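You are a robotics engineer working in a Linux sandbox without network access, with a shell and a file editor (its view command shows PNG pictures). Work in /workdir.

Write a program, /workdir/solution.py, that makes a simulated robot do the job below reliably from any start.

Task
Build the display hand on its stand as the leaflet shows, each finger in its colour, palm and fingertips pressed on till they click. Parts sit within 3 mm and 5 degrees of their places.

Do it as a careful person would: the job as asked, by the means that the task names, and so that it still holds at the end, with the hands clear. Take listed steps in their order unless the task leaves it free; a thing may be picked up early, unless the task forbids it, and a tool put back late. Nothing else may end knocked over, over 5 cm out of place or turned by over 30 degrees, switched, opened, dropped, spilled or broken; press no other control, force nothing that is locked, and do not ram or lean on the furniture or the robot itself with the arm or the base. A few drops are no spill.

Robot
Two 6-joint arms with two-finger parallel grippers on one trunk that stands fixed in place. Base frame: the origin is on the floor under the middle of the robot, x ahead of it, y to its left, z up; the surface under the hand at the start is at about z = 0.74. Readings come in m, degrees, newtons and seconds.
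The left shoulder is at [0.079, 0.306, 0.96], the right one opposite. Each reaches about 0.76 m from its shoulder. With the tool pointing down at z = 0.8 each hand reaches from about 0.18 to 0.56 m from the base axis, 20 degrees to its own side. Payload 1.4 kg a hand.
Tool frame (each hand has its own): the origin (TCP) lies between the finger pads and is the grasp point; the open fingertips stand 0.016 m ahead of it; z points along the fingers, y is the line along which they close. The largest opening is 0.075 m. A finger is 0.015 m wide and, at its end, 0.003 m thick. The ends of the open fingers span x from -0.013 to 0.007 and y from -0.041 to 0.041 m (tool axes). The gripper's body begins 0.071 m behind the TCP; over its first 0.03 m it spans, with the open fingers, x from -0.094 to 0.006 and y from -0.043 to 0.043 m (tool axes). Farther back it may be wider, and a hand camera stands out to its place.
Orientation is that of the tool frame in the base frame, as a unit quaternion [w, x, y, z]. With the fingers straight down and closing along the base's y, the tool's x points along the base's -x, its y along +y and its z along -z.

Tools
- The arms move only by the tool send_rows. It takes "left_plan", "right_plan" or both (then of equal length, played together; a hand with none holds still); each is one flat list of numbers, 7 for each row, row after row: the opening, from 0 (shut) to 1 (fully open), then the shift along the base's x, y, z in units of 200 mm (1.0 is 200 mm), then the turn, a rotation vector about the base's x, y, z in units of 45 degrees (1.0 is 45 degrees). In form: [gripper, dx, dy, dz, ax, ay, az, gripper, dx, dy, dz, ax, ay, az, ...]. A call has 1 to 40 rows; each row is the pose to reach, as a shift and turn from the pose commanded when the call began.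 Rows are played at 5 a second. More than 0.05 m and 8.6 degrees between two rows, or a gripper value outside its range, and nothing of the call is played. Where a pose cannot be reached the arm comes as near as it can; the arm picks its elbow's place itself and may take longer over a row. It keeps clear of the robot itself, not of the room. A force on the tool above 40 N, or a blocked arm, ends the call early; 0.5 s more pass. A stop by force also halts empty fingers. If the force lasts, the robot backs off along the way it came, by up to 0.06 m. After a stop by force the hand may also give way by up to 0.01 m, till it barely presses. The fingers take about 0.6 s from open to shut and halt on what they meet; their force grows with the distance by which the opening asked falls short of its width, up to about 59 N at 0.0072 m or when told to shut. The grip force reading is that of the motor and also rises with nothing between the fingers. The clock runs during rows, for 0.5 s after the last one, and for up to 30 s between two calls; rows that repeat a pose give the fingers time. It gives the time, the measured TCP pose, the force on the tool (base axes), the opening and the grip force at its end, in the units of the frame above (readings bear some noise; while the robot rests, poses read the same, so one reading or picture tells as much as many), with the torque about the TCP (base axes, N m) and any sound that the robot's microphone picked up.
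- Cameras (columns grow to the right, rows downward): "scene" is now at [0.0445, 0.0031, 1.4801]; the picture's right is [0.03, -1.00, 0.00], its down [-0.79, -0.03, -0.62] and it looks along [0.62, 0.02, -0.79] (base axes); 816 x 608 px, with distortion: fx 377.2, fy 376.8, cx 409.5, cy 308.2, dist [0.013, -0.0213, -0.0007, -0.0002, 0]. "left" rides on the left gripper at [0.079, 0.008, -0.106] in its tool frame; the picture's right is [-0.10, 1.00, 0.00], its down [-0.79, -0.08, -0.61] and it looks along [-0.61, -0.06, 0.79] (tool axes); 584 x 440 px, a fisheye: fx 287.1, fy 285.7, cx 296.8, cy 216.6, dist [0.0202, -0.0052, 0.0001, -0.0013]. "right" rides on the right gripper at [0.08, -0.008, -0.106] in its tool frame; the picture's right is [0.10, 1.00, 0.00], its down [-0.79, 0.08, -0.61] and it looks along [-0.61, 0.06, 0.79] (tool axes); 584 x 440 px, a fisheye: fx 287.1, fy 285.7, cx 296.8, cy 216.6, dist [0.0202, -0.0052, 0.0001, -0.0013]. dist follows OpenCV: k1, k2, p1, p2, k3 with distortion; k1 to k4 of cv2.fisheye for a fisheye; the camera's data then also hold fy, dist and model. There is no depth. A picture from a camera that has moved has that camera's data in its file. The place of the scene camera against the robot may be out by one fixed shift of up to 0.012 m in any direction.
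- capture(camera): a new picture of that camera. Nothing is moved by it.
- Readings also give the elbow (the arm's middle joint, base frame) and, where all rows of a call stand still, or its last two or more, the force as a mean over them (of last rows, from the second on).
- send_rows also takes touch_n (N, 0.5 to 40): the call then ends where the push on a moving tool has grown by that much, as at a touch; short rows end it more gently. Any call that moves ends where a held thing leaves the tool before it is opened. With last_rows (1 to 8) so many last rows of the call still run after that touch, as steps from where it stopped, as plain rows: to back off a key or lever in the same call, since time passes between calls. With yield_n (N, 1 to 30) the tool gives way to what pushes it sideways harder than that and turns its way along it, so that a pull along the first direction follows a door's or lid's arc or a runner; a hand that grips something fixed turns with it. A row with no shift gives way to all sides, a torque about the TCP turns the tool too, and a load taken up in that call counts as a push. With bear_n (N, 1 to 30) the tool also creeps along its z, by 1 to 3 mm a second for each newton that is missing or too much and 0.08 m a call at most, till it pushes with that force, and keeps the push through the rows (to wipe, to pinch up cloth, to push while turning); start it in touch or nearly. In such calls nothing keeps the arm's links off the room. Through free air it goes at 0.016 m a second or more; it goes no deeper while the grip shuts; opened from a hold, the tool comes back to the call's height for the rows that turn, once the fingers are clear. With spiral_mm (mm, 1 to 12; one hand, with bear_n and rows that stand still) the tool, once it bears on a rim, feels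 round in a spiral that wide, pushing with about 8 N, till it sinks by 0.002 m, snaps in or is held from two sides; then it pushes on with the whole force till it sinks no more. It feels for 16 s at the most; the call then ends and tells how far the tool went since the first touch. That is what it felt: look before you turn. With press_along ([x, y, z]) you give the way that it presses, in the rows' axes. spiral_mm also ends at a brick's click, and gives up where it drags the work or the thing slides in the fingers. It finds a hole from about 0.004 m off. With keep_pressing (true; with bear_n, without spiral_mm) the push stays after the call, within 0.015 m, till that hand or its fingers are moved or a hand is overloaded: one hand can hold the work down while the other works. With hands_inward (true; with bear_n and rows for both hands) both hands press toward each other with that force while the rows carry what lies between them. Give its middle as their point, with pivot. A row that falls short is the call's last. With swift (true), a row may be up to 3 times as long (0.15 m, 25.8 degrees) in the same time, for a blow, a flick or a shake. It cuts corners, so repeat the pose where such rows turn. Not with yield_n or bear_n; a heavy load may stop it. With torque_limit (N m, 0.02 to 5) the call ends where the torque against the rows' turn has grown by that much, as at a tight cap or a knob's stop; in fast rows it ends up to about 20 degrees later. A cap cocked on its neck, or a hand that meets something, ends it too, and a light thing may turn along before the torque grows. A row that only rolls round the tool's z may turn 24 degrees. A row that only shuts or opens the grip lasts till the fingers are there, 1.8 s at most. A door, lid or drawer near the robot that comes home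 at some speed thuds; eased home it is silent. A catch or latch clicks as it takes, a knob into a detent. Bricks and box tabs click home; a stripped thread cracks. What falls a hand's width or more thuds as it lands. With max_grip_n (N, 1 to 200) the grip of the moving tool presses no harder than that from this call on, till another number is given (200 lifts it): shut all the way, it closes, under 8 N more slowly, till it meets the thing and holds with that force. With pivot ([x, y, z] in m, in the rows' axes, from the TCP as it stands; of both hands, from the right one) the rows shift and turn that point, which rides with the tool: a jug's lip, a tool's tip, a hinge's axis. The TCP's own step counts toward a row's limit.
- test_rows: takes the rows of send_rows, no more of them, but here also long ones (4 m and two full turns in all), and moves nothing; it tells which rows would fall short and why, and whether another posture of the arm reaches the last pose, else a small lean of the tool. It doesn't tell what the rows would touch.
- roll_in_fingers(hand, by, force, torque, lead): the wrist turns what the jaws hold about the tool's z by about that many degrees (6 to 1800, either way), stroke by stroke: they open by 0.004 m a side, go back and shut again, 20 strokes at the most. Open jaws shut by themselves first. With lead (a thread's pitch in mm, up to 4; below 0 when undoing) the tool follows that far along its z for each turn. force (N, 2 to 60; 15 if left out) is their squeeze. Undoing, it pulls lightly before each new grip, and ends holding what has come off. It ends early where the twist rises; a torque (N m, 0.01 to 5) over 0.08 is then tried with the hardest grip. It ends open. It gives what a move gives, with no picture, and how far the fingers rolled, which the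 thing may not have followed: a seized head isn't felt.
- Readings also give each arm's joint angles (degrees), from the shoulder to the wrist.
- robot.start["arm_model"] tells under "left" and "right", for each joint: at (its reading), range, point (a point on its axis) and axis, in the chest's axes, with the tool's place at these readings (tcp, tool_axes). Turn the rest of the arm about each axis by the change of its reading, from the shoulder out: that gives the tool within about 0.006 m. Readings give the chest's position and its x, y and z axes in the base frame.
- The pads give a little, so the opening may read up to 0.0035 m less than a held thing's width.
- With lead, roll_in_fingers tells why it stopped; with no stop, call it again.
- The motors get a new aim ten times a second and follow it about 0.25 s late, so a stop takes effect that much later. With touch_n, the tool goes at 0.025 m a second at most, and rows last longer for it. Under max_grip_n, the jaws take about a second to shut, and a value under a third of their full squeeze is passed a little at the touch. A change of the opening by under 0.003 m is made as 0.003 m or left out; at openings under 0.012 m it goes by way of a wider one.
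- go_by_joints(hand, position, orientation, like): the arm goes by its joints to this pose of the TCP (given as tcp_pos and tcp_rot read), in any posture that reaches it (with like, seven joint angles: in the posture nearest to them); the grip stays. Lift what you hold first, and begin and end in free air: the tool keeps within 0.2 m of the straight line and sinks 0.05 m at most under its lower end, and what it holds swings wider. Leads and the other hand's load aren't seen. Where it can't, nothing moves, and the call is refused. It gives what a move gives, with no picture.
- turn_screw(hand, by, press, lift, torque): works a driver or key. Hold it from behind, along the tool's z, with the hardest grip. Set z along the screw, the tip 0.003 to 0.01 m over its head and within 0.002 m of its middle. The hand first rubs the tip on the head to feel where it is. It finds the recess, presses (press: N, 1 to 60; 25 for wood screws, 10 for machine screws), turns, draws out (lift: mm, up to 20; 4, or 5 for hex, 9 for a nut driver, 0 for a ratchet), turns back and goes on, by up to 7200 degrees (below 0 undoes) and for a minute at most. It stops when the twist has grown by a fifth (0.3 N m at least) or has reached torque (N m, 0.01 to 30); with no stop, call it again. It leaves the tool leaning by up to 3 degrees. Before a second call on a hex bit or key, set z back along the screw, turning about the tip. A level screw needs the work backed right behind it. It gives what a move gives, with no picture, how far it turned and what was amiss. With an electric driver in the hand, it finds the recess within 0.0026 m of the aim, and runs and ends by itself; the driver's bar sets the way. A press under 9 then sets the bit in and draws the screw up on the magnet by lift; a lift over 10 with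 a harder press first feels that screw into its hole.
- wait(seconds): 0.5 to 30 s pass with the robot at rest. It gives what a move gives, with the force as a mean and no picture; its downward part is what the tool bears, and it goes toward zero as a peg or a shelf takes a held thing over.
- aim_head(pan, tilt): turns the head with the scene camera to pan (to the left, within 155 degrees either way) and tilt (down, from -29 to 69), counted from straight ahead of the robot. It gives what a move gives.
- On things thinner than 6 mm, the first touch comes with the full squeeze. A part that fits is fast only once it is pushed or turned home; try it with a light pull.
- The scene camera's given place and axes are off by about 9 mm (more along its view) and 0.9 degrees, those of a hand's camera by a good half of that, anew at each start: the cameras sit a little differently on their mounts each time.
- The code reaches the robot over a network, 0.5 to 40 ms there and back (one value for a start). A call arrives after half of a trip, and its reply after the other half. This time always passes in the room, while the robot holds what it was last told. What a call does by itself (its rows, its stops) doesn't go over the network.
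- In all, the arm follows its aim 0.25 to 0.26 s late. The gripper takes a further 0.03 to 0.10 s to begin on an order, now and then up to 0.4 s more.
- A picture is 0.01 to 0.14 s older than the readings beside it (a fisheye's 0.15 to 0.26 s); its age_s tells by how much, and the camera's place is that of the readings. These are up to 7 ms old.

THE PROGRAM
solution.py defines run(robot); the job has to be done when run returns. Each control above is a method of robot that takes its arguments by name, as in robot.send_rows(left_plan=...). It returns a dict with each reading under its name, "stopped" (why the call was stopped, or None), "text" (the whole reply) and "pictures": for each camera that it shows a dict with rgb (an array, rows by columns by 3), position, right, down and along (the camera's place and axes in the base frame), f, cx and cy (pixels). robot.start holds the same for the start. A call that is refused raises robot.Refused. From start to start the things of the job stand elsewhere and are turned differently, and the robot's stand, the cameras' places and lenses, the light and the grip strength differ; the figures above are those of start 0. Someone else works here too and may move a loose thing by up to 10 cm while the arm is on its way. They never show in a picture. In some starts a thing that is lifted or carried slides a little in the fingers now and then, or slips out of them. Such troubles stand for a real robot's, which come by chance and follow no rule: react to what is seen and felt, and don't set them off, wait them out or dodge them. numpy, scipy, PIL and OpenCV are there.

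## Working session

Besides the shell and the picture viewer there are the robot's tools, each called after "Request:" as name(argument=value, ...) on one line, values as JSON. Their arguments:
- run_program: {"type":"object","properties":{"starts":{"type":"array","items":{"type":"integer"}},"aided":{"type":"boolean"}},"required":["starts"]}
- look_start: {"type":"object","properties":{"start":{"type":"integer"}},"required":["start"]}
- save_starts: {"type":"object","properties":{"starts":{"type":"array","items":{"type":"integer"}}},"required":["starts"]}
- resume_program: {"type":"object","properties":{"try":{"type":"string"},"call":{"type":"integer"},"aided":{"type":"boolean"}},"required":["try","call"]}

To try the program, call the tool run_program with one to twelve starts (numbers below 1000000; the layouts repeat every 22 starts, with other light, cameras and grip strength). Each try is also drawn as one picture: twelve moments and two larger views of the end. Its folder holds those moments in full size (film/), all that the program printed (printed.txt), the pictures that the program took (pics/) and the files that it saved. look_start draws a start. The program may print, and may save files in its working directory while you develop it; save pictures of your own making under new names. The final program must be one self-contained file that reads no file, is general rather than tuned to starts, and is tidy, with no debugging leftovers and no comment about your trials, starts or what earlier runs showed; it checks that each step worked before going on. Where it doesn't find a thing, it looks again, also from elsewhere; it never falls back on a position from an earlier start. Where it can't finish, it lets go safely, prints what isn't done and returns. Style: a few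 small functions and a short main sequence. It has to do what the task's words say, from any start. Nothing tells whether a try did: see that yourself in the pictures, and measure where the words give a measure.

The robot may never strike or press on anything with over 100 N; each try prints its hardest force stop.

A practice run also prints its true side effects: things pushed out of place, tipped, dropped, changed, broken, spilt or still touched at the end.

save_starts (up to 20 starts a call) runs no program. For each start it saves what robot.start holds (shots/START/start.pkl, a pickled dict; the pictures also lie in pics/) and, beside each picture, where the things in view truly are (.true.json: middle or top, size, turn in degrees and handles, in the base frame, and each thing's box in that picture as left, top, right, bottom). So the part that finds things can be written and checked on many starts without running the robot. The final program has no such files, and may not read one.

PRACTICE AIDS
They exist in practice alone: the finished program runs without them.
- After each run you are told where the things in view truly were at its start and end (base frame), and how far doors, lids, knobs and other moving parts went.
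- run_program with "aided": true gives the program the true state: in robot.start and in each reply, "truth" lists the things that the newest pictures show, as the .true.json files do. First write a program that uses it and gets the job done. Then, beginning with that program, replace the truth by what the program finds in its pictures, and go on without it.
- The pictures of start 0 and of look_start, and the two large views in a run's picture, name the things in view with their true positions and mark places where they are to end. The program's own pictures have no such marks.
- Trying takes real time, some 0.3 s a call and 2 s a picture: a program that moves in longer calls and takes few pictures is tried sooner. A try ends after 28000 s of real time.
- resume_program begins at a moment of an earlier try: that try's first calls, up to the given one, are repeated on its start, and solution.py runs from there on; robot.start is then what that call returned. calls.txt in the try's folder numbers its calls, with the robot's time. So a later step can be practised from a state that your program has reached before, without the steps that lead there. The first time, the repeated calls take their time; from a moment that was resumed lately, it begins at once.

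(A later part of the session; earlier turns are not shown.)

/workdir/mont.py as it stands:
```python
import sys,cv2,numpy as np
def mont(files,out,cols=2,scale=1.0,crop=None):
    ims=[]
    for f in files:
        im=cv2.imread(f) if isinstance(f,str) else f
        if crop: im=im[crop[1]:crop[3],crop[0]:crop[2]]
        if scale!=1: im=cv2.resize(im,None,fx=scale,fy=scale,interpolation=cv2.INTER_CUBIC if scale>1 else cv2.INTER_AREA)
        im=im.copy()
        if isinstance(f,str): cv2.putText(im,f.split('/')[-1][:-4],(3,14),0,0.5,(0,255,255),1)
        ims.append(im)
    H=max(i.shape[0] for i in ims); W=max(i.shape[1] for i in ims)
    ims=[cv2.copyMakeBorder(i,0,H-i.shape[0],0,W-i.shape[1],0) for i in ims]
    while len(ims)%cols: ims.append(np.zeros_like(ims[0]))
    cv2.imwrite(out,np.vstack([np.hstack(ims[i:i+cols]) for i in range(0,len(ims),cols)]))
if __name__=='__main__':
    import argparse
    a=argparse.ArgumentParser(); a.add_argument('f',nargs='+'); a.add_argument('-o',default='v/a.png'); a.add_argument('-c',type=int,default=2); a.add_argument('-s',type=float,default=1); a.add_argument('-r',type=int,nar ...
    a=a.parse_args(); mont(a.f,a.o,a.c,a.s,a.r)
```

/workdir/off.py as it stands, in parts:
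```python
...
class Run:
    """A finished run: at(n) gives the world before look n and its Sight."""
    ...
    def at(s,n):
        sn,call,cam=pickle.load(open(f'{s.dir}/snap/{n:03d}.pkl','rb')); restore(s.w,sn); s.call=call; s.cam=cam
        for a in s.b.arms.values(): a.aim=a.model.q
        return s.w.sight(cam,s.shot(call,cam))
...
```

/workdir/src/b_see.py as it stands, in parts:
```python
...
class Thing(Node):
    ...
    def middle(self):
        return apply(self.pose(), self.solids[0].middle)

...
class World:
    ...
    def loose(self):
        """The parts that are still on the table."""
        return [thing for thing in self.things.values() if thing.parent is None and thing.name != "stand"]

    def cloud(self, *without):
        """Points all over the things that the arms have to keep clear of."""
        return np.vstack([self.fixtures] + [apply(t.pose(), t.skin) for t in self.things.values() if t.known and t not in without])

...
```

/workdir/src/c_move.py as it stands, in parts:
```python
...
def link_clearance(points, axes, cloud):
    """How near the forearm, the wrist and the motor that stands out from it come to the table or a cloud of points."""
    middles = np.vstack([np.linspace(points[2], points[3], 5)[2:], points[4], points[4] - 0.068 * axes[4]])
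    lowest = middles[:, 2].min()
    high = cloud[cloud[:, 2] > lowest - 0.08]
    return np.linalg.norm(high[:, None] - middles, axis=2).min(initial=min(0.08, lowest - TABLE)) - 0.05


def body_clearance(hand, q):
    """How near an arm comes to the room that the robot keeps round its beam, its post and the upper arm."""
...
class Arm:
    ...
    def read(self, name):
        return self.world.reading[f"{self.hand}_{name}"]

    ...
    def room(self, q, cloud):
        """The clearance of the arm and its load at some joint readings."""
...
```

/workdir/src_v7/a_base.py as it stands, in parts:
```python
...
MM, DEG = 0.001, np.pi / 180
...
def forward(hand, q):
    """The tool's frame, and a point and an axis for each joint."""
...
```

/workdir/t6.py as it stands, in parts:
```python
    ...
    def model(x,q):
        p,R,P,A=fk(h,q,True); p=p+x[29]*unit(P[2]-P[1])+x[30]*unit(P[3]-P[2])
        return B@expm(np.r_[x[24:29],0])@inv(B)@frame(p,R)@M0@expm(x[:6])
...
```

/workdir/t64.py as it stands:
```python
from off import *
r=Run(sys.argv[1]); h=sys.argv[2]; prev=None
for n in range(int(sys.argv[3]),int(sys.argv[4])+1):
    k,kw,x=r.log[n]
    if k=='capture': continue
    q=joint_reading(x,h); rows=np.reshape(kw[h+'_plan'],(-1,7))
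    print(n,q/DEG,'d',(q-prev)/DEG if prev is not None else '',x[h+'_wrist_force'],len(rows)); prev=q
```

```bash
cd /workdir && sed -n 440,575p runs/042_start76/out.txt | cut -c1-210
```

```text
   true fingertip 3 [337. 221. 748.] yaw -125.0 tilt 93 z [737. 760.] | est-true [11.62  4.15  0.87] tilt 90.0
MOVE fingertip 3 l60 seat -12 cost 0.7 0.6 h 0 from [0.35 0.23] call 566
  look 198 call 568 l 1 min 0.86 d 0.8 0.14
  look 199 call 570 l 1 min 0.75 d 0.3 0.01
   nudge [2.62 1.74 3.47 1.58 1.11] rot 2.7
  look 200 call 577 l 1 min 0.88 d 0.0 0.00 held 0.88 d[ 0.09 -0.01  0.4 ] [ 0.11  0.52 -0.13]
  took width 0.016
  look 201 call 579 l 4 min 0.56 d 0.8 0.18 held 0.56 d[ 0.16 -0.01 -0.09] [-0.04 -0.22  0.05]
  look 202 call 581 l 4 min 0.55 d 0.7 0.12 held 0.55 d[0.02 0.03 0.01] [-0.01 -0.05  0.04]
  look 203 call 582 s 0 min 0.00 d 0.0 0.00 held 0.00 d[0. 0. 0.] [0. 0. 0.]
   nudge [1.96 1.27 1.18 0.89] rot 1.0
  look 204 call 586 l 4 min 0.53 d 0.1 0.01 held 0.53 d[-0.07  0.02  0.09] [-0.07 -0.31  0.04]
  look 205 call 587 s 0 min 0.00 d 0.0 0.00 held 0.00 d[0. 0. 0.] [0. 0. 0.]
   nudge [0.69] rot 0.7
   dip [-0.11  0.25 -1.  ]
   wiggle [ 0.13  0.55 -2.49]
  ! 591 None ['heard: snap']
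   click True pushes 9:5.2,17:0.6
  in (0, 0) [-0.08  0.86  0.61] [-3.0, 5.8, -0.8]
  look 206 call 594 l 3 min 0.71 d 0.2 0.05
  SEATED fingertip 3 [ 0.03 -0.22  1.03] call 594
   true fingertip 3 [480.  -8. 931.] yaw -148.0 tilt 2 z [920. 942.] | est-true [9.77 4.19 1.11] tilt 0.1
FREE fingertip 1 [0.41 0.49 0.75] call 594
DRAG fingertip 1 left [0.41 0.49 0.75] call 594
  look 207 call 596 l 1 min 0.81 d 0.9 0.15
  look 208 call 600 l 1 min 0.80 d 0.1 0.02
  NOW [0.41 0.42 0.75] False
FREE fingertip 1 [0.41 0.42 0.75] call 600
DRAG fingertip 1 left [0.41 0.42 0.75] call 600
  look 209 call 602 l 1 min 0.83 d 0.1 0.03
  look 210 call 606 l 1 min 0.84 d 0.0 0.01
  NOW [0.4  0.37 0.75] False
FREE fingertip 1 [0.4  0.37 0.75] call 606
DRAG fingertip 1 left [0.4  0.37 0.75] call 606
  look 211 call 608 l 1 min 0.81 d 0.1 0.03
  look 212 call 612 l 1 min 0.94 d 0.2 0.02
  NOW [0.36 0.34 0.75] False
FREE fingertip 1 [0.36 0.34 0.75] call 612
DRAG fingertip 1 left [0.36 0.34 0.75] call 612
  look 213 call 614 l 1 min 0.86 d 0.4 0.07
  look 214 call 618 l 1 min 0.78 d 0.2 0.03
  NOW [0.38 0.28 0.75] False
FREE fingertip 1 [0.38 0.28 0.75] call 618
DRAG fingertip 1 left [0.38 0.28 0.75] call 618
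  look 215 call 620 l 1 min 0.77 d 0.2 0.03
  look 216 call 624 l 2 min 0.70 d 0.5 0.13
  NOW [0.36 0.23 0.75] False
FREE fingertip 1 [0.36 0.23 0.75] call 624
DRAG fingertip 1 right [0.36 0.23 0.75] call 624
  look 217 call 628 r 1 min 0.92 d 1.3 0.18
  look 218 call 632 r 0 min 0.00 d 0.0 0.00 lost ['fingertip 1']
  NOW [0.37 0.19 0.75] True
 OVERVIEW ['fingertip 1']
  look 219 call 635 s 8 min 0.60 d 0.0 0.00
FREE fingertip 1 [0.34 0.21 0.75] call 635
DRAG fingertip 1 left [0.34 0.21 0.75] call 635
  look 220 call 637 l 1 min 0.72 d 1.0 0.24
  look 221 call 641 l 2 min 0.81 d 0.3 0.07
  NOW [0.36 0.17 0.75] False
FREE fingertip 1 [0.36 0.17 0.75] call 641
DRAG fingertip 1 right [0.36 0.17 0.75] call 641
  look 222 call 645 r 1 min 0.87 d 1.5 0.18
  look 223 call 649 r 1 min 0.94 d 0.1 0.02
  NOW [0.34 0.15 0.75] False
FREE fingertip 1 [0.34 0.15 0.75] call 649
DRAG fingertip 1 right [0.34 0.15 0.75] call 649
  look 224 call 651 r 1 min 0.91 d 0.4 0.06
  look 225 call 655 r 1 min 0.95 d 0.0 0.01
  NOW [0.31 0.12 0.75] False
FREE fingertip 1 [0.31 0.12 0.75] call 655
DRAG fingertip 1 left [0.31 0.12 0.75] call 655
  look 226 call 660 l 1 min 0.87 d 0.5 0.10
  look 227 call 664 l 1 min 0.93 d 0.2 0.02
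  NOW [0.35 0.07 0.75] False
FREE fingertip 1 [0.35 0.07 0.75] call 664
DRAG fingertip 1 left [0.35 0.07 0.75] call 664
  look 228 call 666 l 1 min 0.79 d 0.4 0.10
  ! 667 None ['the left forearm leant on something, up to 6 N']
  look 229 call 670 l 1 min 0.82 d 0.2 0.03
  NOW [0.37 0.09 0.75] False
FREE fingertip 1 [0.37 0.09 0.75] call 670
DRAG fingertip 1 right [0.37 0.09 0.75] call 670
  look 230 call 674 r 1 min 0.76 d 0.5 0.09
  look 231 call 678 r 2 min 0.82 d 0.4 0.06
  NOW [0.35 0.07 0.75] False
FREE fingertip 1 [0.35 0.07 0.75] call 678
DRAG fingertip 1 right [0.35 0.07 0.75] call 678
  look 232 call 680 r 2 min 0.75 d 0.7 0.13
  look 233 call 684 r 7 min 0.44 d 0.3 0.11
  NOW [0.32 0.06 0.75] False
FREE fingertip 1 [0.32 0.06 0.75] call 684
DRAG fingertip 1 left [0.32 0.06 0.75] call 684
  look 234 call 689 l 2 min 0.75 d 1.3 0.29
  look 235 call 693 l 6 min 0.48 d 1.1 0.30
  NOW [0.35 0.07 0.75] False
FREE fingertip 1 [0.35 0.07 0.75] call 693
DRAG fingertip 1 left [0.35 0.07 0.75] call 693
  ! 694 None ['the left forearm leant on something, up to 6 N']
  look 236 call 695 l 2 min 0.59 d 1.3 0.19
  ! 696 None ['the left forearm leant on something, up to 8 N']
  look 237 call 699 l 2 min 0.85 d 0.8 0.17
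  NOW [0.35 0.07 0.75] False
FREE fingertip 1 [0.35 0.07 0.75] call 699
DRAG fingertip 1 left [0.35 0.07 0.75] call 699
  ! 700 None ['the left forearm leant on something, up to 6 N']
  look 238 call 701 l 2 min 0.58 d 1.5 0.21
  ! 702 None ['the left forearm leant on something, up to 5 N']
  ! 703 None ['the left forearm leant on something, up to 4 N']
  look 239 call 705 l 2 min 0.82 d 0.7 0.18
  NOW [0.35 0.07 0.75] False
FREE fingertip 1 [0.35 0.07 0.75] call 705
DRAG fingertip 1 left [0.35 0.07 0.75] call 705
  look 240 call 707 l 2 min 0.58 d 0.8 0.12
  ! 708 None ['the left forearm leant on something, up to 6 N']
  look 241 call 711 l 2 min 0.87 d 0.6 0.17
  NOW [0.36 0.07 0.75] False
FREE fingertip 1 [0.36 0.07 0.75] call 711
DRAG fingertip 1 right [0.36 0.07 0.75] call 711
  look 242 call 715 r 2 min 0.80 d 0.5 0.06
  look 243 call 719 r 7 min 0.64 d 0.5 0.15
  NOW [0.34 0.04 0.75] False
FREE fingertip 1 [0.34 0.04 0.75] call 719
DRAG fingertip 1 left [0.34 0.04 0.75] call 719
  look 244 call 724 l 1 min 0.87 d 0.3 0.06
  look 245 call 728 l 4 min 0.48 d 0.4 0.09
  NOW [0.35 0.04 0.75] False
MOVE fingertip 1 l-60 seat -62 cost 0.8 1.2 h 0 from [0.35 0.04] call 728
  look 246 call 730 l 6 min 0.50 d 0.8 0.15
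  look 247 call 732 l 5 min 0.58 d 0.4 0.10
   nudge [1.23] rot 0.8
  look 248 call 735 l 8 min 0.54 d 0.4 0.05 held 0.82 d[-0.05 -0.1  -0.62] [ 0.41 -1.65  0.72]
  took width 0.0164
  look 249 call 738 l 10 min 0.55 d 1.9 0.20 held 0.00 d[ 0.05 -0.01  0.03] [-0.    0.01 -0.  ]
  look 250 call 740 l 10 min 0.59 d 1.0 0.19 held 0.00 d[ 0. -0. -0.] [-0.   -0.   -0.01]
  look 251 call 741 s 7 min 0.68 d 0.0 0.00 held 0.00 d[ 0.01 -0.    0.01] [0.   0.01 0.01]
   nudge [3.1  3.56 1.35 1.32 0.2 ] rot 3.9
```

```bash
cd /workdir && grep -nE '^(MOVE|FREE|DRAG|END)|INJ|SLIP|NOT TAKEN|MISS|SEATED' runs/042_start76/out.txt | cut -c1-150 | awk '!/^[0-9]+:(FREE|DRAG)/ || c++<4' ; cat e50.py; cat t23.py; cat off.py
```

```text
10:MOVE cuff l30 seat 0 cost 0.5 0.1 h 7 from [0.61 0.43] call 20
24:  SEATED cuff [-0.1   0.15 -0.29] call 44
28:MOVE wrist ring l20 seat 0 cost 0.4 0.4 h 0 from [0.57 0.17] call 46
42:  SEATED wrist ring [-0.34 -0.03 -0.77] call 67
46:MOVE palm r40 seat 0 cost 0.2 0.3 h 0 from [ 0.61 -0.08] call 69
65:  MISS (0, 0) [ 1.8   0.76 33.85] [5.8, 2.5, 4.3]
71:  MISS (0, 0) [ 3.18  1.08 34.18] [-3.1, -1.6, 1.5]
80:  MISS (0, 2.5) [ 2.5   3.29 33.66] [5.7, 1.8, 3.7]
92:  MISS (0, -2.5) [ 0.3  -2.19 31.65] [2.1, 1.4, 3.4]
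104:  MISS (2.5, 0) [ 2.89  2.54 31.12] [-5.5, -3.4, -0.5]
119:  MISS (-2.5, 0) [-4.38  0.32 29.96] [1.1, -0.2, 3.3]
126:MOVE palm r30 seat 0 cost 0.4 0.2 h 0 from [ 0.61 -0.08] call 175
148:  SEATED palm [-0.15  0.01  0.2 ] call 208
152:MOVE long orange segment l50 seat -62 cost 0.2 0.5 h 22 from [0.45 0.58] call 211
167:  SEATED long orange segment [ 0.11 -0.01  0.19] call 234
169:MOVE long red segment r40 seat -36 cost 0.1 0.4 h 0 from [ 0.67 -0.12] call 234
171:  NOT TAKEN width 0.0048
174:MOVE long red segment r40 seat -36 cost 0.2 0.4 h 0 from [ 0.71 -0.18] call 238
176:  NOT TAKEN width 0.0048
179:MOVE long red segment r50 seat -36 cost 0.2 0.4 h 7 from [ 0.72 -0.19] call 240
181:  NOT TAKEN width 0.0048
184:MOVE long red segment r40 seat -36 cost 0.1 0.4 h 0 from [ 0.71 -0.2 ] call 242
186:  NOT TAKEN width 0.0048
189:MOVE long red segment r40 seat -36 cost 0.2 0.4 h 0 from [ 0.72 -0.19] call 244
200:  MISS (0, 0) [-0.6   0.28 61.25] [-4.3, -4.0, -1.1]
205:  MISS (0, 0) [ 0.15  0.01 63.96] [-0.3, -0.7, -0.4]
210:  MISS (0, 2.5) [ 0.28  2.93 67.16] [-0.7, -0.1, -1.2]
215:  MISS (0, -2.5) [-0.45 -2.07 66.17] [-2.8, -1.5, -1.2]
220:  MISS (2.5, 0) [ 3.35  0.64 65.85] [0.1, 0.8, 0.2]
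225:  MISS (-2.5, 0) [-2.63  0.48 63.04] [1.3, -0.2, 0.6]
232:MOVE long red segment r50 seat -36 cost 0.2 0.5 h 7 from [ 0.71 -0.2 ] call 291
249:  SEATED long red segment [-0.11 -0.05  0.59] call 322
251:MOVE long yellow segment r30 seat -12 cost 0.1 0.2 h 15 from [0.45 0.14] call 322
265:  SEATED long yellow segment [-0.24  0.46  0.47] call 345
267:MOVE long green segment l30 seat 12 cost 0.1 0.2 h 15 from [0.43 0.44] call 345
282:  SEATED long green segment [0.13 0.37 0.62] call 367
284:MOVE long purple segment l50 seat 36 cost 0.4 0.3 h 0 from [0.69 0.03] call 367
299:  SEATED long purple segment [0.11 0.03 0.32] call 391
303:MOVE short red segment l30 seat -36 cost 0.5 0.4 h 14 from [0.54 0.31] call 393
315:  SEATED short red segment [-0.   -0.03  0.48] call 411
317:MOVE short yellow segment l30 seat -12 cost 0.1 0.2 h 15 from [0.37 0.47] call 411
331:  SEATED short yellow segment [0.15 0.03 0.05] call 431
333:MOVE short green segment r20 seat 12 cost 0.2 0.1 h 14 from [0.3 0.1] call 431
349:  SEATED short green segment [ 0.26 -0.24  0.33] call 455
351:MOVE short purple segment l20 seat 36 cost 0.4 0.4 h 8 from [0.43 0.37] call 455
367:  SEATED short purple segment [ 0.   -0.36 -0.08] call 478
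371:MOVE fingertip 4 l80 seat 36 cost 0.4 0.7 h 0 from [0.33 0.22] call 480
390:  SEATED fingertip 4 [0.14 0.06 0.59] call 504
392:MOVE fingertip 5 l60 seat -36 cost 0.9 0.5 h 0 from [0.37 0.19] call 504
408:  SEATED fingertip 5 [ 0.05 -0.16  1.03] call 525
410:MOVE fingertip 2 r70 seat 12 cost 0.9 0.6 h 0 from [ 0.52 -0.2 ] call 525
429:  SEATED fingertip 2 [-0.02 -0.01  0.85] call 552
431:MOVE fingertip 3 l90 stop[0.34 0.23]lying cost 0.3 4.1 h 0 from [0.46 0.18] call 552
441:MOVE fingertip 3 l60 seat -12 cost 0.7 0.6 h 0 from [0.35 0.23] call 566
460:  SEATED fingertip 3 [ 0.03 -0.22  1.03] call 594
462:FREE fingertip 1 [0.41 0.49 0.75] call 594
463:DRAG fingertip 1 left [0.41 0.49 0.75] call 594
467:FREE fingertip 1 [0.41 0.42 0.75] call 600
468:DRAG fingertip 1 left [0.41 0.42 0.75] call 600
566:MOVE fingertip 1 l-60 seat -62 cost 0.8 1.2 h 0 from [0.35 0.04] call 728
588:  SEATED fingertip 1 [ 0.36 -0.1   0.37] call 760
592:END []
def EXPERIMENT(robot):
    rng=np.random.default_rng(int(abs(robot.start['left_tcp_pos'][0])*1e4)); left=[2]; armed=[False]
    real=robot.r
    class Inj:
        def __getattr__(s,n): return getattr(real,n)
        def send_rows(s,**kw):
            if armed[0]:
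                armed[0]=False; k,v=next(iter(kw.items())); rows=np.reshape(v,(-1,7)); i=rng.integers(0,max(1,len(rows)-6))
                rows[i:i+3,0]=min(1,(armed[1]+.012)/OPEN); rows[i:]=rows[i]; rows[i+3:,0]=0; kw={k:rows[:i+6].ravel().tolist()}; P('  INJECT slip row',i,'of',len(rows))
                r=real.send_rows(**kw); r['stopped']='slip'; return r
            return real.send_rows(**kw)
    robot.r=Inj(); armed.append(0)
    tr=Arm.travel
    def travel(s,goal):
        if s.load and s.load.round and left[0] and abs(goal-s.model.q).max()>25*DEG and rng.random()<.13: left[0]-=1; armed[:]=True,s.span
        return tr(s,goal)
    Arm.travel=travel
    _run0(robot)
_run0=run
exec(open('off.py').read())
def build(st):
    R=Fake(st); b=Builder(R); w=b.world
    for c in('scene','left','right','scene'): w.sight(c,R.start['pictures'][c]).study()
    w.fixtures=w.sight('scene',R.start['pictures']['scene']).upright_card()
    seen={}
    for c in('scene','left','right'):
        d=json.load(open(f'shots/{st}/pics/000_{c}.true.json'))
        for t in (d if isinstance(d,list) else d.get('things',d)): seen[tuple(t['centre'])]=t
    truth=list(seen.values()); _,G=compare(truth,w)
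    for t in w.things.values():
        if t.known: t.lay(G@t.pose())
    for n,t in true_map(truth,w).items():
        th=w.things[n]
        if 'tip' in n and np.linalg.norm(th.middle()-t['centre'])>.03: continue
        Rm=turn(z=t['yaw']*DEG) if not th.round else turn(z=t['yaw']*DEG)@turn(y=np.pi/2) if t['tilt']>45 else np.eye(3)
        Pn=np.vstack([s.corners for s in th.solids]); T=frame(np.array(t['centre'])-Rm@((Pn.min(0)+Pn.max(0))/2),Rm); T[2,3]=TABLE-(th.solids[0].corners@Rm[2]).min(); th.lay(T)
    for a in w.arms.values(): w.belief.x[a.base]=0; w.belief.x[a.errors]=0
    b.area=ConvexHull([t.middle()[:2] for t in w.things.values() if t.known]).equations
    for t in w.things.values(): t.may_lie=True
    return b
out=[]
def short(n): s=n.split(); return s[0][0]+s[1][0] if len(s)==3 else s[-1][0]
def carry(b,m,seat=None):
    g=m.grip; target=m.put.tool@inverse(m.take.tool)@m.take.place.T
    s=f"{short(m.thing.name)}:{g.hand[0]}{g.hold.lean}"+(f'/{g.hold.skew}' if g.hold.skew else '')
    if seat: m.thing.put(seat.support,inverse(seat.support.pose())@target,[0]*6); s+='(%.1f)'%m.cost
    else: m.thing.lay(m.put.place.T); s+='>' if m.put.place.T[2,2]>.5 else '~'
    if not seat or m.cost>1.2 or 'tip' in m.thing.name: out.append(s)
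Builder.carry=carry
def drag(b,t,arm,st): out.append("DRAG %s %s %s %s"%(short(t.name),arm.hand[0],st[1][:3,2],(apply(st[1],16*MM*UP)-t.middle())*1000)); t.lay(frame((st[-1]-st[1])[:3,3]*.5)@t.pose())
Builder.drag=drag; Builder.check=lambda *a:True; Builder.overview=lambda s:0; Builder.view=lambda *a:0
if __name__=='__main__':
  for st in map(int,sys.argv[1:]):
    t0=time.time(); b=build(st); out.clear()
    try: b.clear_site()
    except Stuck as e: out.append('CLEAR '+str(e))
    out.append('|')
    for seats in leaflet(b.things):
        while b.empty(seats):
            try: b.do_step(seats)
            except Stuck as e:
                t=[t for t in b.world.loose() if t.name.startswith(b.empty(seats)[0].part)][0]; s=b.empty(seats)[0]
                out.append('?'+short(t.name) if 'found' in str(e) else 'STUCK '+str(e)+str(t.middle())); t.put(s.support,inverse(s.support.pose())@s.places(t)[0].T,[0]*6); t.known=True; t.lost=False
    print(st,'%.0fs'%(time.time()-t0),' '.join(out),flush=True)
import glob
for f in sorted(glob.glob('/workdir/src/*.py')): exec(compile(open(f).read(),f,'exec'))
exec(open('/workdir/dbg.py').read())
from mont import mont
class Fake:
    Refused=Exception
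    def __init__(s,st): s.start=pickle.load(open(f'/workdir/shots/{st}/start.pkl','rb'))
import json,os
class Run:
    """A finished run: at(n) gives the world before look n and its Sight."""
    def __init__(s,name):
        s.dir=glob.glob(f'/workdir/runs/{name}*')[0]; s.log=pickle.load(open(s.dir+'/log.pkl','rb')); s.start=s.log[0][2]; s.b=Builder(s); s.w=s.b.world
    def shot(s,call,cam):
        if not call: return s.start['pictures'][cam]
        d=dict(s.log[call][2]['pictures'][cam]); k=sum(e[0]=='capture' for e in s.log[:call]); d['rgb']=cv2.imread(sorted(glob.glob(f'{s.dir}/pics/*.png'),key=lambda f:int(os.path.basename(f).split('_')[0]))[3+k])[...,::-1]; return d
    def at(s,n):
        sn,call,cam=pickle.load(open(f'{s.dir}/snap/{n:03d}.pkl','rb')); restore(s.w,sn); s.call=call; s.cam=cam
        for a in s.b.arms.values(): a.aim=a.model.q
        return s.w.sight(cam,s.shot(call,cam))
    def looks(s): return range(1,len(os.listdir(s.dir+'/snap'))+1)
def P(*a): print(*a)
```

```bash
cd /workdir && sed -n 160,240p runs/042_start76/out.txt | cut -c1-200; cat dbg.py | head -150
```

```text
   nudge [1.95 0.41] rot 0.6
  look 83 call 227 l 4 min 0.68 d 0.1 0.02 held 0.83 d[ 0.06  0.   -0.18] [-0.01  1.02  0.01]
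   nudge [0.53] rot 1.3
   dip [ 0.24 -0.43 -3.97]
   wiggle [ -2.03  -1.13 -15.17]
  in (0, 0) [-0.16 -1.06 19.08] [-5.7, 2.0, -0.1]
  look 84 call 234 l 3 min 0.70 d 0.3 0.03
  SEATED long orange segment [ 0.11 -0.01  0.19] call 234
   true long orange segment [528.   6. 846.] yaw -36.0 tilt 0 z [829. 863.] | est-true [ 9.23  2.73 -0.62] tilt 0.4
MOVE long red segment r40 seat -36 cost 0.1 0.4 h 0 from [ 0.67 -0.12] call 234
  look 85 call 238 r 2 min 0.73 d 2.2 0.30
  NOT TAKEN width 0.0048
  NOW long red segment [ 0.71 -0.18  0.76] [0. 0. 1.] 
   true long red segment [ 709. -195.  755.] yaw -94.0 tilt 0 z [740. 771.] | est-true [ 5.9  10.02  0.48] tilt 0.0
MOVE long red segment r40 seat -36 cost 0.2 0.4 h 0 from [ 0.71 -0.18] call 238
  look 86 call 240 r 2 min 0.90 d 1.5 0.17
  NOT TAKEN width 0.0048
  NOW long red segment [ 0.72 -0.19  0.76] [0. 0. 1.] 
   true long red segment [ 709. -195.  755.] yaw -94.0 tilt 0 z [740. 771.] | est-true [10.59  3.05  0.47] tilt 0.0
MOVE long red segment r50 seat -36 cost 0.2 0.4 h 7 from [ 0.72 -0.19] call 240
  look 87 call 242 r 2 min 0.23 d 0.9 0.12
  NOT TAKEN width 0.0048
  NOW long red segment [ 0.71 -0.2   0.76] [0. 0. 1.] 
   true long red segment [ 709. -195.  755.] yaw -94.0 tilt 0 z [740. 771.] | est-true [ 1.36 -0.7   0.49] tilt 0.0
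MOVE long red segment r40 seat -36 cost 0.1 0.4 h 0 from [ 0.71 -0.2 ] call 242
  look 88 call 244 r 2 min 0.72 d 1.4 0.25
  NOT TAKEN width 0.0048
  NOW long red segment [ 0.72 -0.19  0.76] [0. 0. 1.] 
   true long red segment [ 709. -195.  755.] yaw -94.0 tilt 0 z [740. 771.] | est-true [7.17 0.65 0.48] tilt 0.0
MOVE long red segment r40 seat -36 cost 0.2 0.4 h 0 from [ 0.72 -0.19] call 244
  look 89 call 246 r 2 min 0.80 d 0.4 0.10
  look 90 call 248 r 2 min 0.69 d 1.1 0.29
   nudge [3.09 4.91 2.76 1.64 1.13] rot 0.9
  look 91 call 255 r 2 min 0.68 d 0.9 0.16 held 0.68 d[-0.9  -0.07  0.19] [ 0.09 -0.88 -0.08]
  took width 0.0185
  look 92 call 257 r 5 min 0.70 d 0.8 0.12 held 0.70 d[-0.13  0.02  0.28] [-0.    0.03 -0.06]
  look 93 call 259 r 5 min 0.64 d 0.3 0.08 held 0.64 d[ 0.02  0.02 -0.05] [-0.06  0.27 -0.03]
   nudge [2.18 0.81] rot 0.7
  look 94 call 261 r 5 min 0.65 d 0.2 0.02 held 0.65 d[-0.01  0.01  0.11] [-0.03  0.28 -0.03]
   nudge [0.69] rot 1.0
  MISS (0, 0) [-0.6   0.28 61.25] [-4.3, -4.0, -1.1]
  look 95 call 263 r 5 min 0.66 d 0.7 0.12 held 0.66 d[-0.02 -0.    0.06] [-0.01 -0.16 -0.04]
   nudge [2.08 0.22] rot 0.3
  look 96 call 265 r 5 min 0.63 d 0.2 0.07 held 0.63 d[-0.06 -0.   -0.06] [-0.04  0.   -0.03]
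   nudge [0.15] rot 0.4
  MISS (0, 0) [ 0.15  0.01 63.96] [-0.3, -0.7, -0.4]
  look 97 call 267 r 5 min 0.65 d 0.5 0.10 held 0.65 d[-0.01 -0.   -0.01] [-0.01 -0.18 -0.01]
   nudge [3.53 0.57] rot 0.8
  look 98 call 269 r 5 min 0.69 d 0.6 0.11 held 0.69 d[0.05 0.01 0.07] [-0.01  0.18 -0.03]
   nudge [0.21] rot 0.8
  MISS (0, 2.5) [ 0.28  2.93 67.16] [-0.7, -0.1, -1.2]
  look 99 call 271 r 5 min 0.66 d 0.4 0.07 held 0.66 d[-0.06 -0.    0.05] [ 0.01 -0.25 -0.02]
   nudge [2.67 0.43] rot 0.5
  look 100 call 273 r 5 min 0.65 d 0.4 0.07 held 0.65 d[ 0.02  0.   -0.09] [-0.03  0.09 -0.02]
   nudge [0.66] rot 0.4
  MISS (0, -2.5) [-0.45 -2.07 66.17] [-2.8, -1.5, -1.2]
  look 101 call 275 r 5 min 0.67 d 0.4 0.09 held 0.67 d[ 0.03 -0.   -0.07] [-0.01  0.02 -0.03]
   nudge [3.3  1.   0.66] rot 1.2
  look 102 call 278 r 5 min 0.70 d 0.0 0.03 held 0.70 d[-0.03  0.01  0.19] [-0.03  0.06 -0.03]
   nudge [0.81] rot 1.3
  MISS (2.5, 0) [ 3.35  0.64 65.85] [0.1, 0.8, 0.2]
  look 103 call 280 r 5 min 0.66 d 0.3 0.05 held 0.66 d[-0.01  0.01  0.  ] [-0.04 -0.08 -0.03]
   nudge [2.58 0.04] rot 0.8
  look 104 call 282 r 5 min 0.67 d 0.4 0.08 held 0.67 d[-0.01  0.01  0.  ] [-0.06  0.28 -0.04]
   nudge [0.42] rot 1.1
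  MISS (-2.5, 0) [-2.63  0.48 63.04] [1.3, -0.2, 0.6]
  look 105 call 285 r 2 min 0.70 d 0.9 0.15 held 0.70 d[-0.11  0.02  0.15] [-0.06 -0.55  0.01]
  look 106 call 289 r 2 min 0.94 d 0.2 0.06
 OVERVIEW []
  look 107 call 291 s 15 min 0.71 d 0.0 0.00
  NOW long red segment [ 0.71 -0.2   0.76] [0. 0. 1.] 
   true long red segment [ 704. -197.  755.] yaw -101.0 tilt 0 z [740. 771.] | est-true [10.17  1.74  0.47] tilt 0.0
MOVE long red segment r50 seat -36 cost 0.2 0.5 h 7 from [ 0.71 -0.2 ] call 291
  look 108 call 293 r 2 min 0.88 d 3.0 0.43
  look 109 call 295 r 2 min 0.76 d 1.0 0.21
   nudge [3.69 5.79 2.02 0.93] rot 1.8
  look 110 call 301 r 2 min 0.77 d 0.9 0.13 held 0.77 d[ 0.97 -0.3   0.44] [ 0.4   0.91 -0.63]
  took width 0.0184
  look 111 call 303 r 3 min 0.69 d 0.8 0.15 held 0.69 d[-0.2   0.04 -0.03] [-0.12 -1.08  0.05]
  look 112 call 305 r 4 min 0.65 d 0.8 0.12 held 0.67 d[0.05 0.   0.04] [-0.03  0.86 -0.05]
   nudge [3.31 1.12 1.48 2.34 2.31 2.19] rot 3.5
import pickle,time,sys
np.set_printoptions(precision=2,suppress=True,linewidth=200)
def draw(s,scale=1.5):
    im=cv2.resize(np.clip(s.picture.rgb[...,::-1]*255,0,255).astype(np.uint8),None,fx=scale,fy=scale,interpolation=cv2.INTER_CUBIC)
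    so=s.solids_in_view()
    for t in s.things:
        if not t.known: continue
        X,uv,n,sh=s.contour(t,s.relative(t)[0],so)
        c=(0,0,255) if t.lost else (0,255,255) if t in s.fits else (255,0,255)
        for u in uv: cv2.circle(im,tuple(map(int,np.round((u+.5)*scale-.5))),0,c,-1)
        if len(uv): cv2.putText(im,'%.2f'%s.fits.get(t,0),(int(uv[:,0].max()*scale)+2,int(uv[:,1].mean()*scale)),0,.35,c,1)
    return im
HCOL={.034:'long orange segment',.031:'long red segment',.018:'short red segment',.036:'long yellow segment',.022:'short yellow segment',.032:'long green segment',.019:'short green segment',.025:'long purple segment',.015:'short purple segment'}
def true_map(truth,w):
    out={}
    for t in truth:
        n=t['name']; c=np.array(t['centre'])
        if 'segment' in n: n=HCOL.get(t['size'][2])
        if n=='hand stand': n='stand'
        if n=='fingertip':
            c2=[x for x in w.things.values() if x.colour=='blue' and x.known]
            n=min(c2,key=lambda x:np.linalg.norm(x.middle()-c)).name if c2 else None
        if n in w.things: out[n]=t
    return out
def centre(t):
    P=np.vstack([s.corners for s in t.solids]); return apply(t.pose(),(P.min(0)+P.max(0))/2)
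def compare(truth,w):
    m={n:t for n,t in true_map(truth,w).items() if w.things[n].known}
    A=np.array([centre(w.things[n]) for n in m]); B=np.array([t['centre'] for t in m.values()])
    ok=np.linalg.norm(A-B-np.median(A-B,0),axis=1)<.025
    a,b=A[ok,:2]-A[ok,:2].mean(0),B[ok,:2]-B[ok,:2].mean(0); th=np.arctan2((a[:,0]*b[:,1]-a[:,1]*b[:,0]).sum(),(a*b).sum())
    G=frame(np.r_[B[ok,:2].mean(0),0],turn(z=th))@frame(np.r_[-A[ok,:2].mean(0),0]); e=(apply(G,A)-B)/MM; out={}
    for (n,t),x in zip(m.items(),e):
        T=G@w.things[n].pose(); y=None
        if n in('stand','palm'): y=wrap(heading(T[:3,0])-t['yaw']*DEG,np.pi if n=='stand' else 2*np.pi)/DEG
        if 'tip' in n: y=wrap(heading(T[:3,2])-t['yaw']*DEG)/DEG if abs(T[2,2])<.5 else 999
        out[n]=(x,y)
    return out,G
def zoom(s,t,scale=4,T=None,pad=14):
    X,uv,n,sh=s.contour(t,s.relative(t)[0] if T is None else T,s.solids_in_view()); o=s.picture.edges(t.colour,uv,n,2)
    a=np.maximum(uv.min(0)-pad,0).astype(int); b=(uv.max(0)+pad).astype(int)
    im=cv2.resize(np.clip(s.picture.rgb[a[1]:b[1],a[0]:b[0],::-1]**.7*255,0,255).astype(np.uint8),None,fx=scale,fy=scale,interpolation=cv2.INTER_CUBIC)
    P=lambda u:tuple(map(int,np.round((u-a+.5)*scale-.5)))
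    for u,m,e in zip(uv,n,o):
        if np.isnan(e): cv2.circle(im,P(u),1,(0,0,255),-1)
        else: cv2.line(im,P(u),P(u+m*e*5),(0,255,0)); cv2.circle(im,P(u),0,(255,255,255),-1)
    return im
def snap(w):
    pn=lambda p:None if p is None else p.name if isinstance(p,Thing) else p.hand
    node=lambda n:{k:(pn(v) if k=='parent' else v) for k,v in vars(n).items() if k not in('belief','solids','skin','failures')}
    return dict(x=w.belief.x.copy(),P=w.belief.P.copy(),things={k:node(t) for k,t in w.things.items()},cams={k:node(t) for k,t in w.cameras.items()},arms={h:{k:v for k,v in vars(a).items() if k!='belief'} for h,a in w.arms.items()},
        rest={k:(v if k!='reading' else {a:b for a,b in v.items() if a!='pictures'}) for k,v in vars(w).items() if k not in('robot','belief','things','cameras','arms')})
def restore(w,s):
    for k,v in s["things"].items():
        v.pop("weight",0)
        if "judged_from" in v: v["may_have_toppled"]=v.pop("judged_from")>0
    w.belief.x,w.belief.P=s['x'].copy(),s['P'].copy(); vars(w).update(s['rest'])
    for h in w.arms: vars(w.arms[h]).update(s['arms'][h])
    for D,S in((w.things,s['things']),(w.cameras,s['cams'])):
        for k,n in D.items(): vars(n).update(S[k]); n.parent=w.things.get(n.parent) or w.arms.get(n.parent)
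```

```bash
cd /workdir && cat > t80.py <<'E'
exec(open('off.py').read())
r=Run('042_start76')
for look in (228,236,238,240):
    r.at(look); w=r.w; a=r.b.arms['left']; q=a.model.q
    T,pts,axes=forward('left',q)
    print(look,q/DEG,'\n',pts*1000,T[:3,3], T[:3,2])
    c=w.cloud()
    print(' link',link_clearance(pts,axes,c),'room',a.room(q,c),'body',body_clearance('left',q), w.things['stand'].middle())
r.at(208); w=r.w; b=r.b
print([ (t.name,t.middle().round(2)) for t in w.loose()])
E
OMP_NUM_THREADS=1 python3 t80.py; python3 t64.py 042_start76 left 665 669; python3 mont.py runs/042_start76/see/094.jpg runs/042_start76/see/112.jpg runs/042_start76/see/219.jpg runs/042_start76/see/251.jpg -c 2 -s 0.8 -o v/a.png
```

```text
228 [-30.12  56.    73.99  69.28  30.51  32.6 ] 
 [[  60.    300.    960.  ]
 [  77.3   289.96  960.  ]
 [ 266.61  180.12 1107.62]
 [ 462.32   66.57  996.14]
 [ 441.23   78.81  926.38]
 [ 441.23   78.81  926.38]] [0.33 0.07 0.79] [-0.5  -0.3  -0.81]
 link -0.01218444665742293 room -0.013365919883204277 body 0.13139661076496464 [ 0.48 -0.01  0.75]
236 [-30.19  55.05  73.82  69.68  31.39  29.2 ] 
 [[  60.    300.    960.  ]
 [  77.29  289.94  960.  ]
 [ 264.33  181.12 1111.22]
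 [ 461.75   66.27 1004.18]
 [ 441.43   78.09  934.12]
 [ 441.43   78.09  934.12]] [0.33 0.06 0.8 ] [-0.5  -0.31 -0.81]
 link -0.01401227462669239 room -0.015305532666838026 body 0.13102109044496912 [ 0.48 -0.01  0.75]
238 [-29.99  56.83  70.2   70.78  31.19  31.3 ] 
 [[  60.    300.    960.  ]
 [  77.32  290.    960.  ]
 [ 268.72  179.56 1104.45]
 [ 469.43   63.73 1004.83]
 [ 449.86   75.02  934.47]
 [ 449.86   75.02  934.47]] [0.34 0.06 0.8 ] [-0.49 -0.32 -0.81]
 link -0.01915127192075786 room -0.01858729157233785 body 0.1418196865185009 [ 0.48 -0.01  0.75]
240 [-29.92  57.07  71.29  70.21  31.01  32.1 ] 
 [[  60.    300.    960.  ]
 [  77.33  290.02  960.  ]
 [ 269.39  179.49 1103.5 ]
 [ 468.16   65.09  998.47]
 [ 447.76   76.83  928.42]
 [ 447.76   76.83  928.42]] [0.34 0.06 0.79] [-0.49 -0.31 -0.81]
 link -0.016795827128896094 room -0.016479012958027776 body 0.1386886629267243 [ 0.48 -0.01  0.75]
[('fingertip 1', array([0.41, 0.46, 0.75]))]
665 [-30.12  56.    73.99  69.28  30.51  32.6 ] d  [-5.7, 2.5, 0.5] 20
667 [-29.9   59.23  72.6   67.38  31.09  32.8 ] d [ 0.23  3.23 -1.38 -1.9   0.58  0.2 ] [-2.0, 1.5, 2.3] 3
668 [-22.96  72.    47.99  82.98  28.18  40.51] d [  6.94  12.77 -24.62  15.6   -2.91   7.7 ] [-1.2, 0.8, -0.5] 16
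669 [-23.    67.76  46.03  87.56  27.6   40.49] d [-0.04 -4.24 -1.96  4.58 -0.58 -0.01] [0.0, 0.5, -0.5] 11
```

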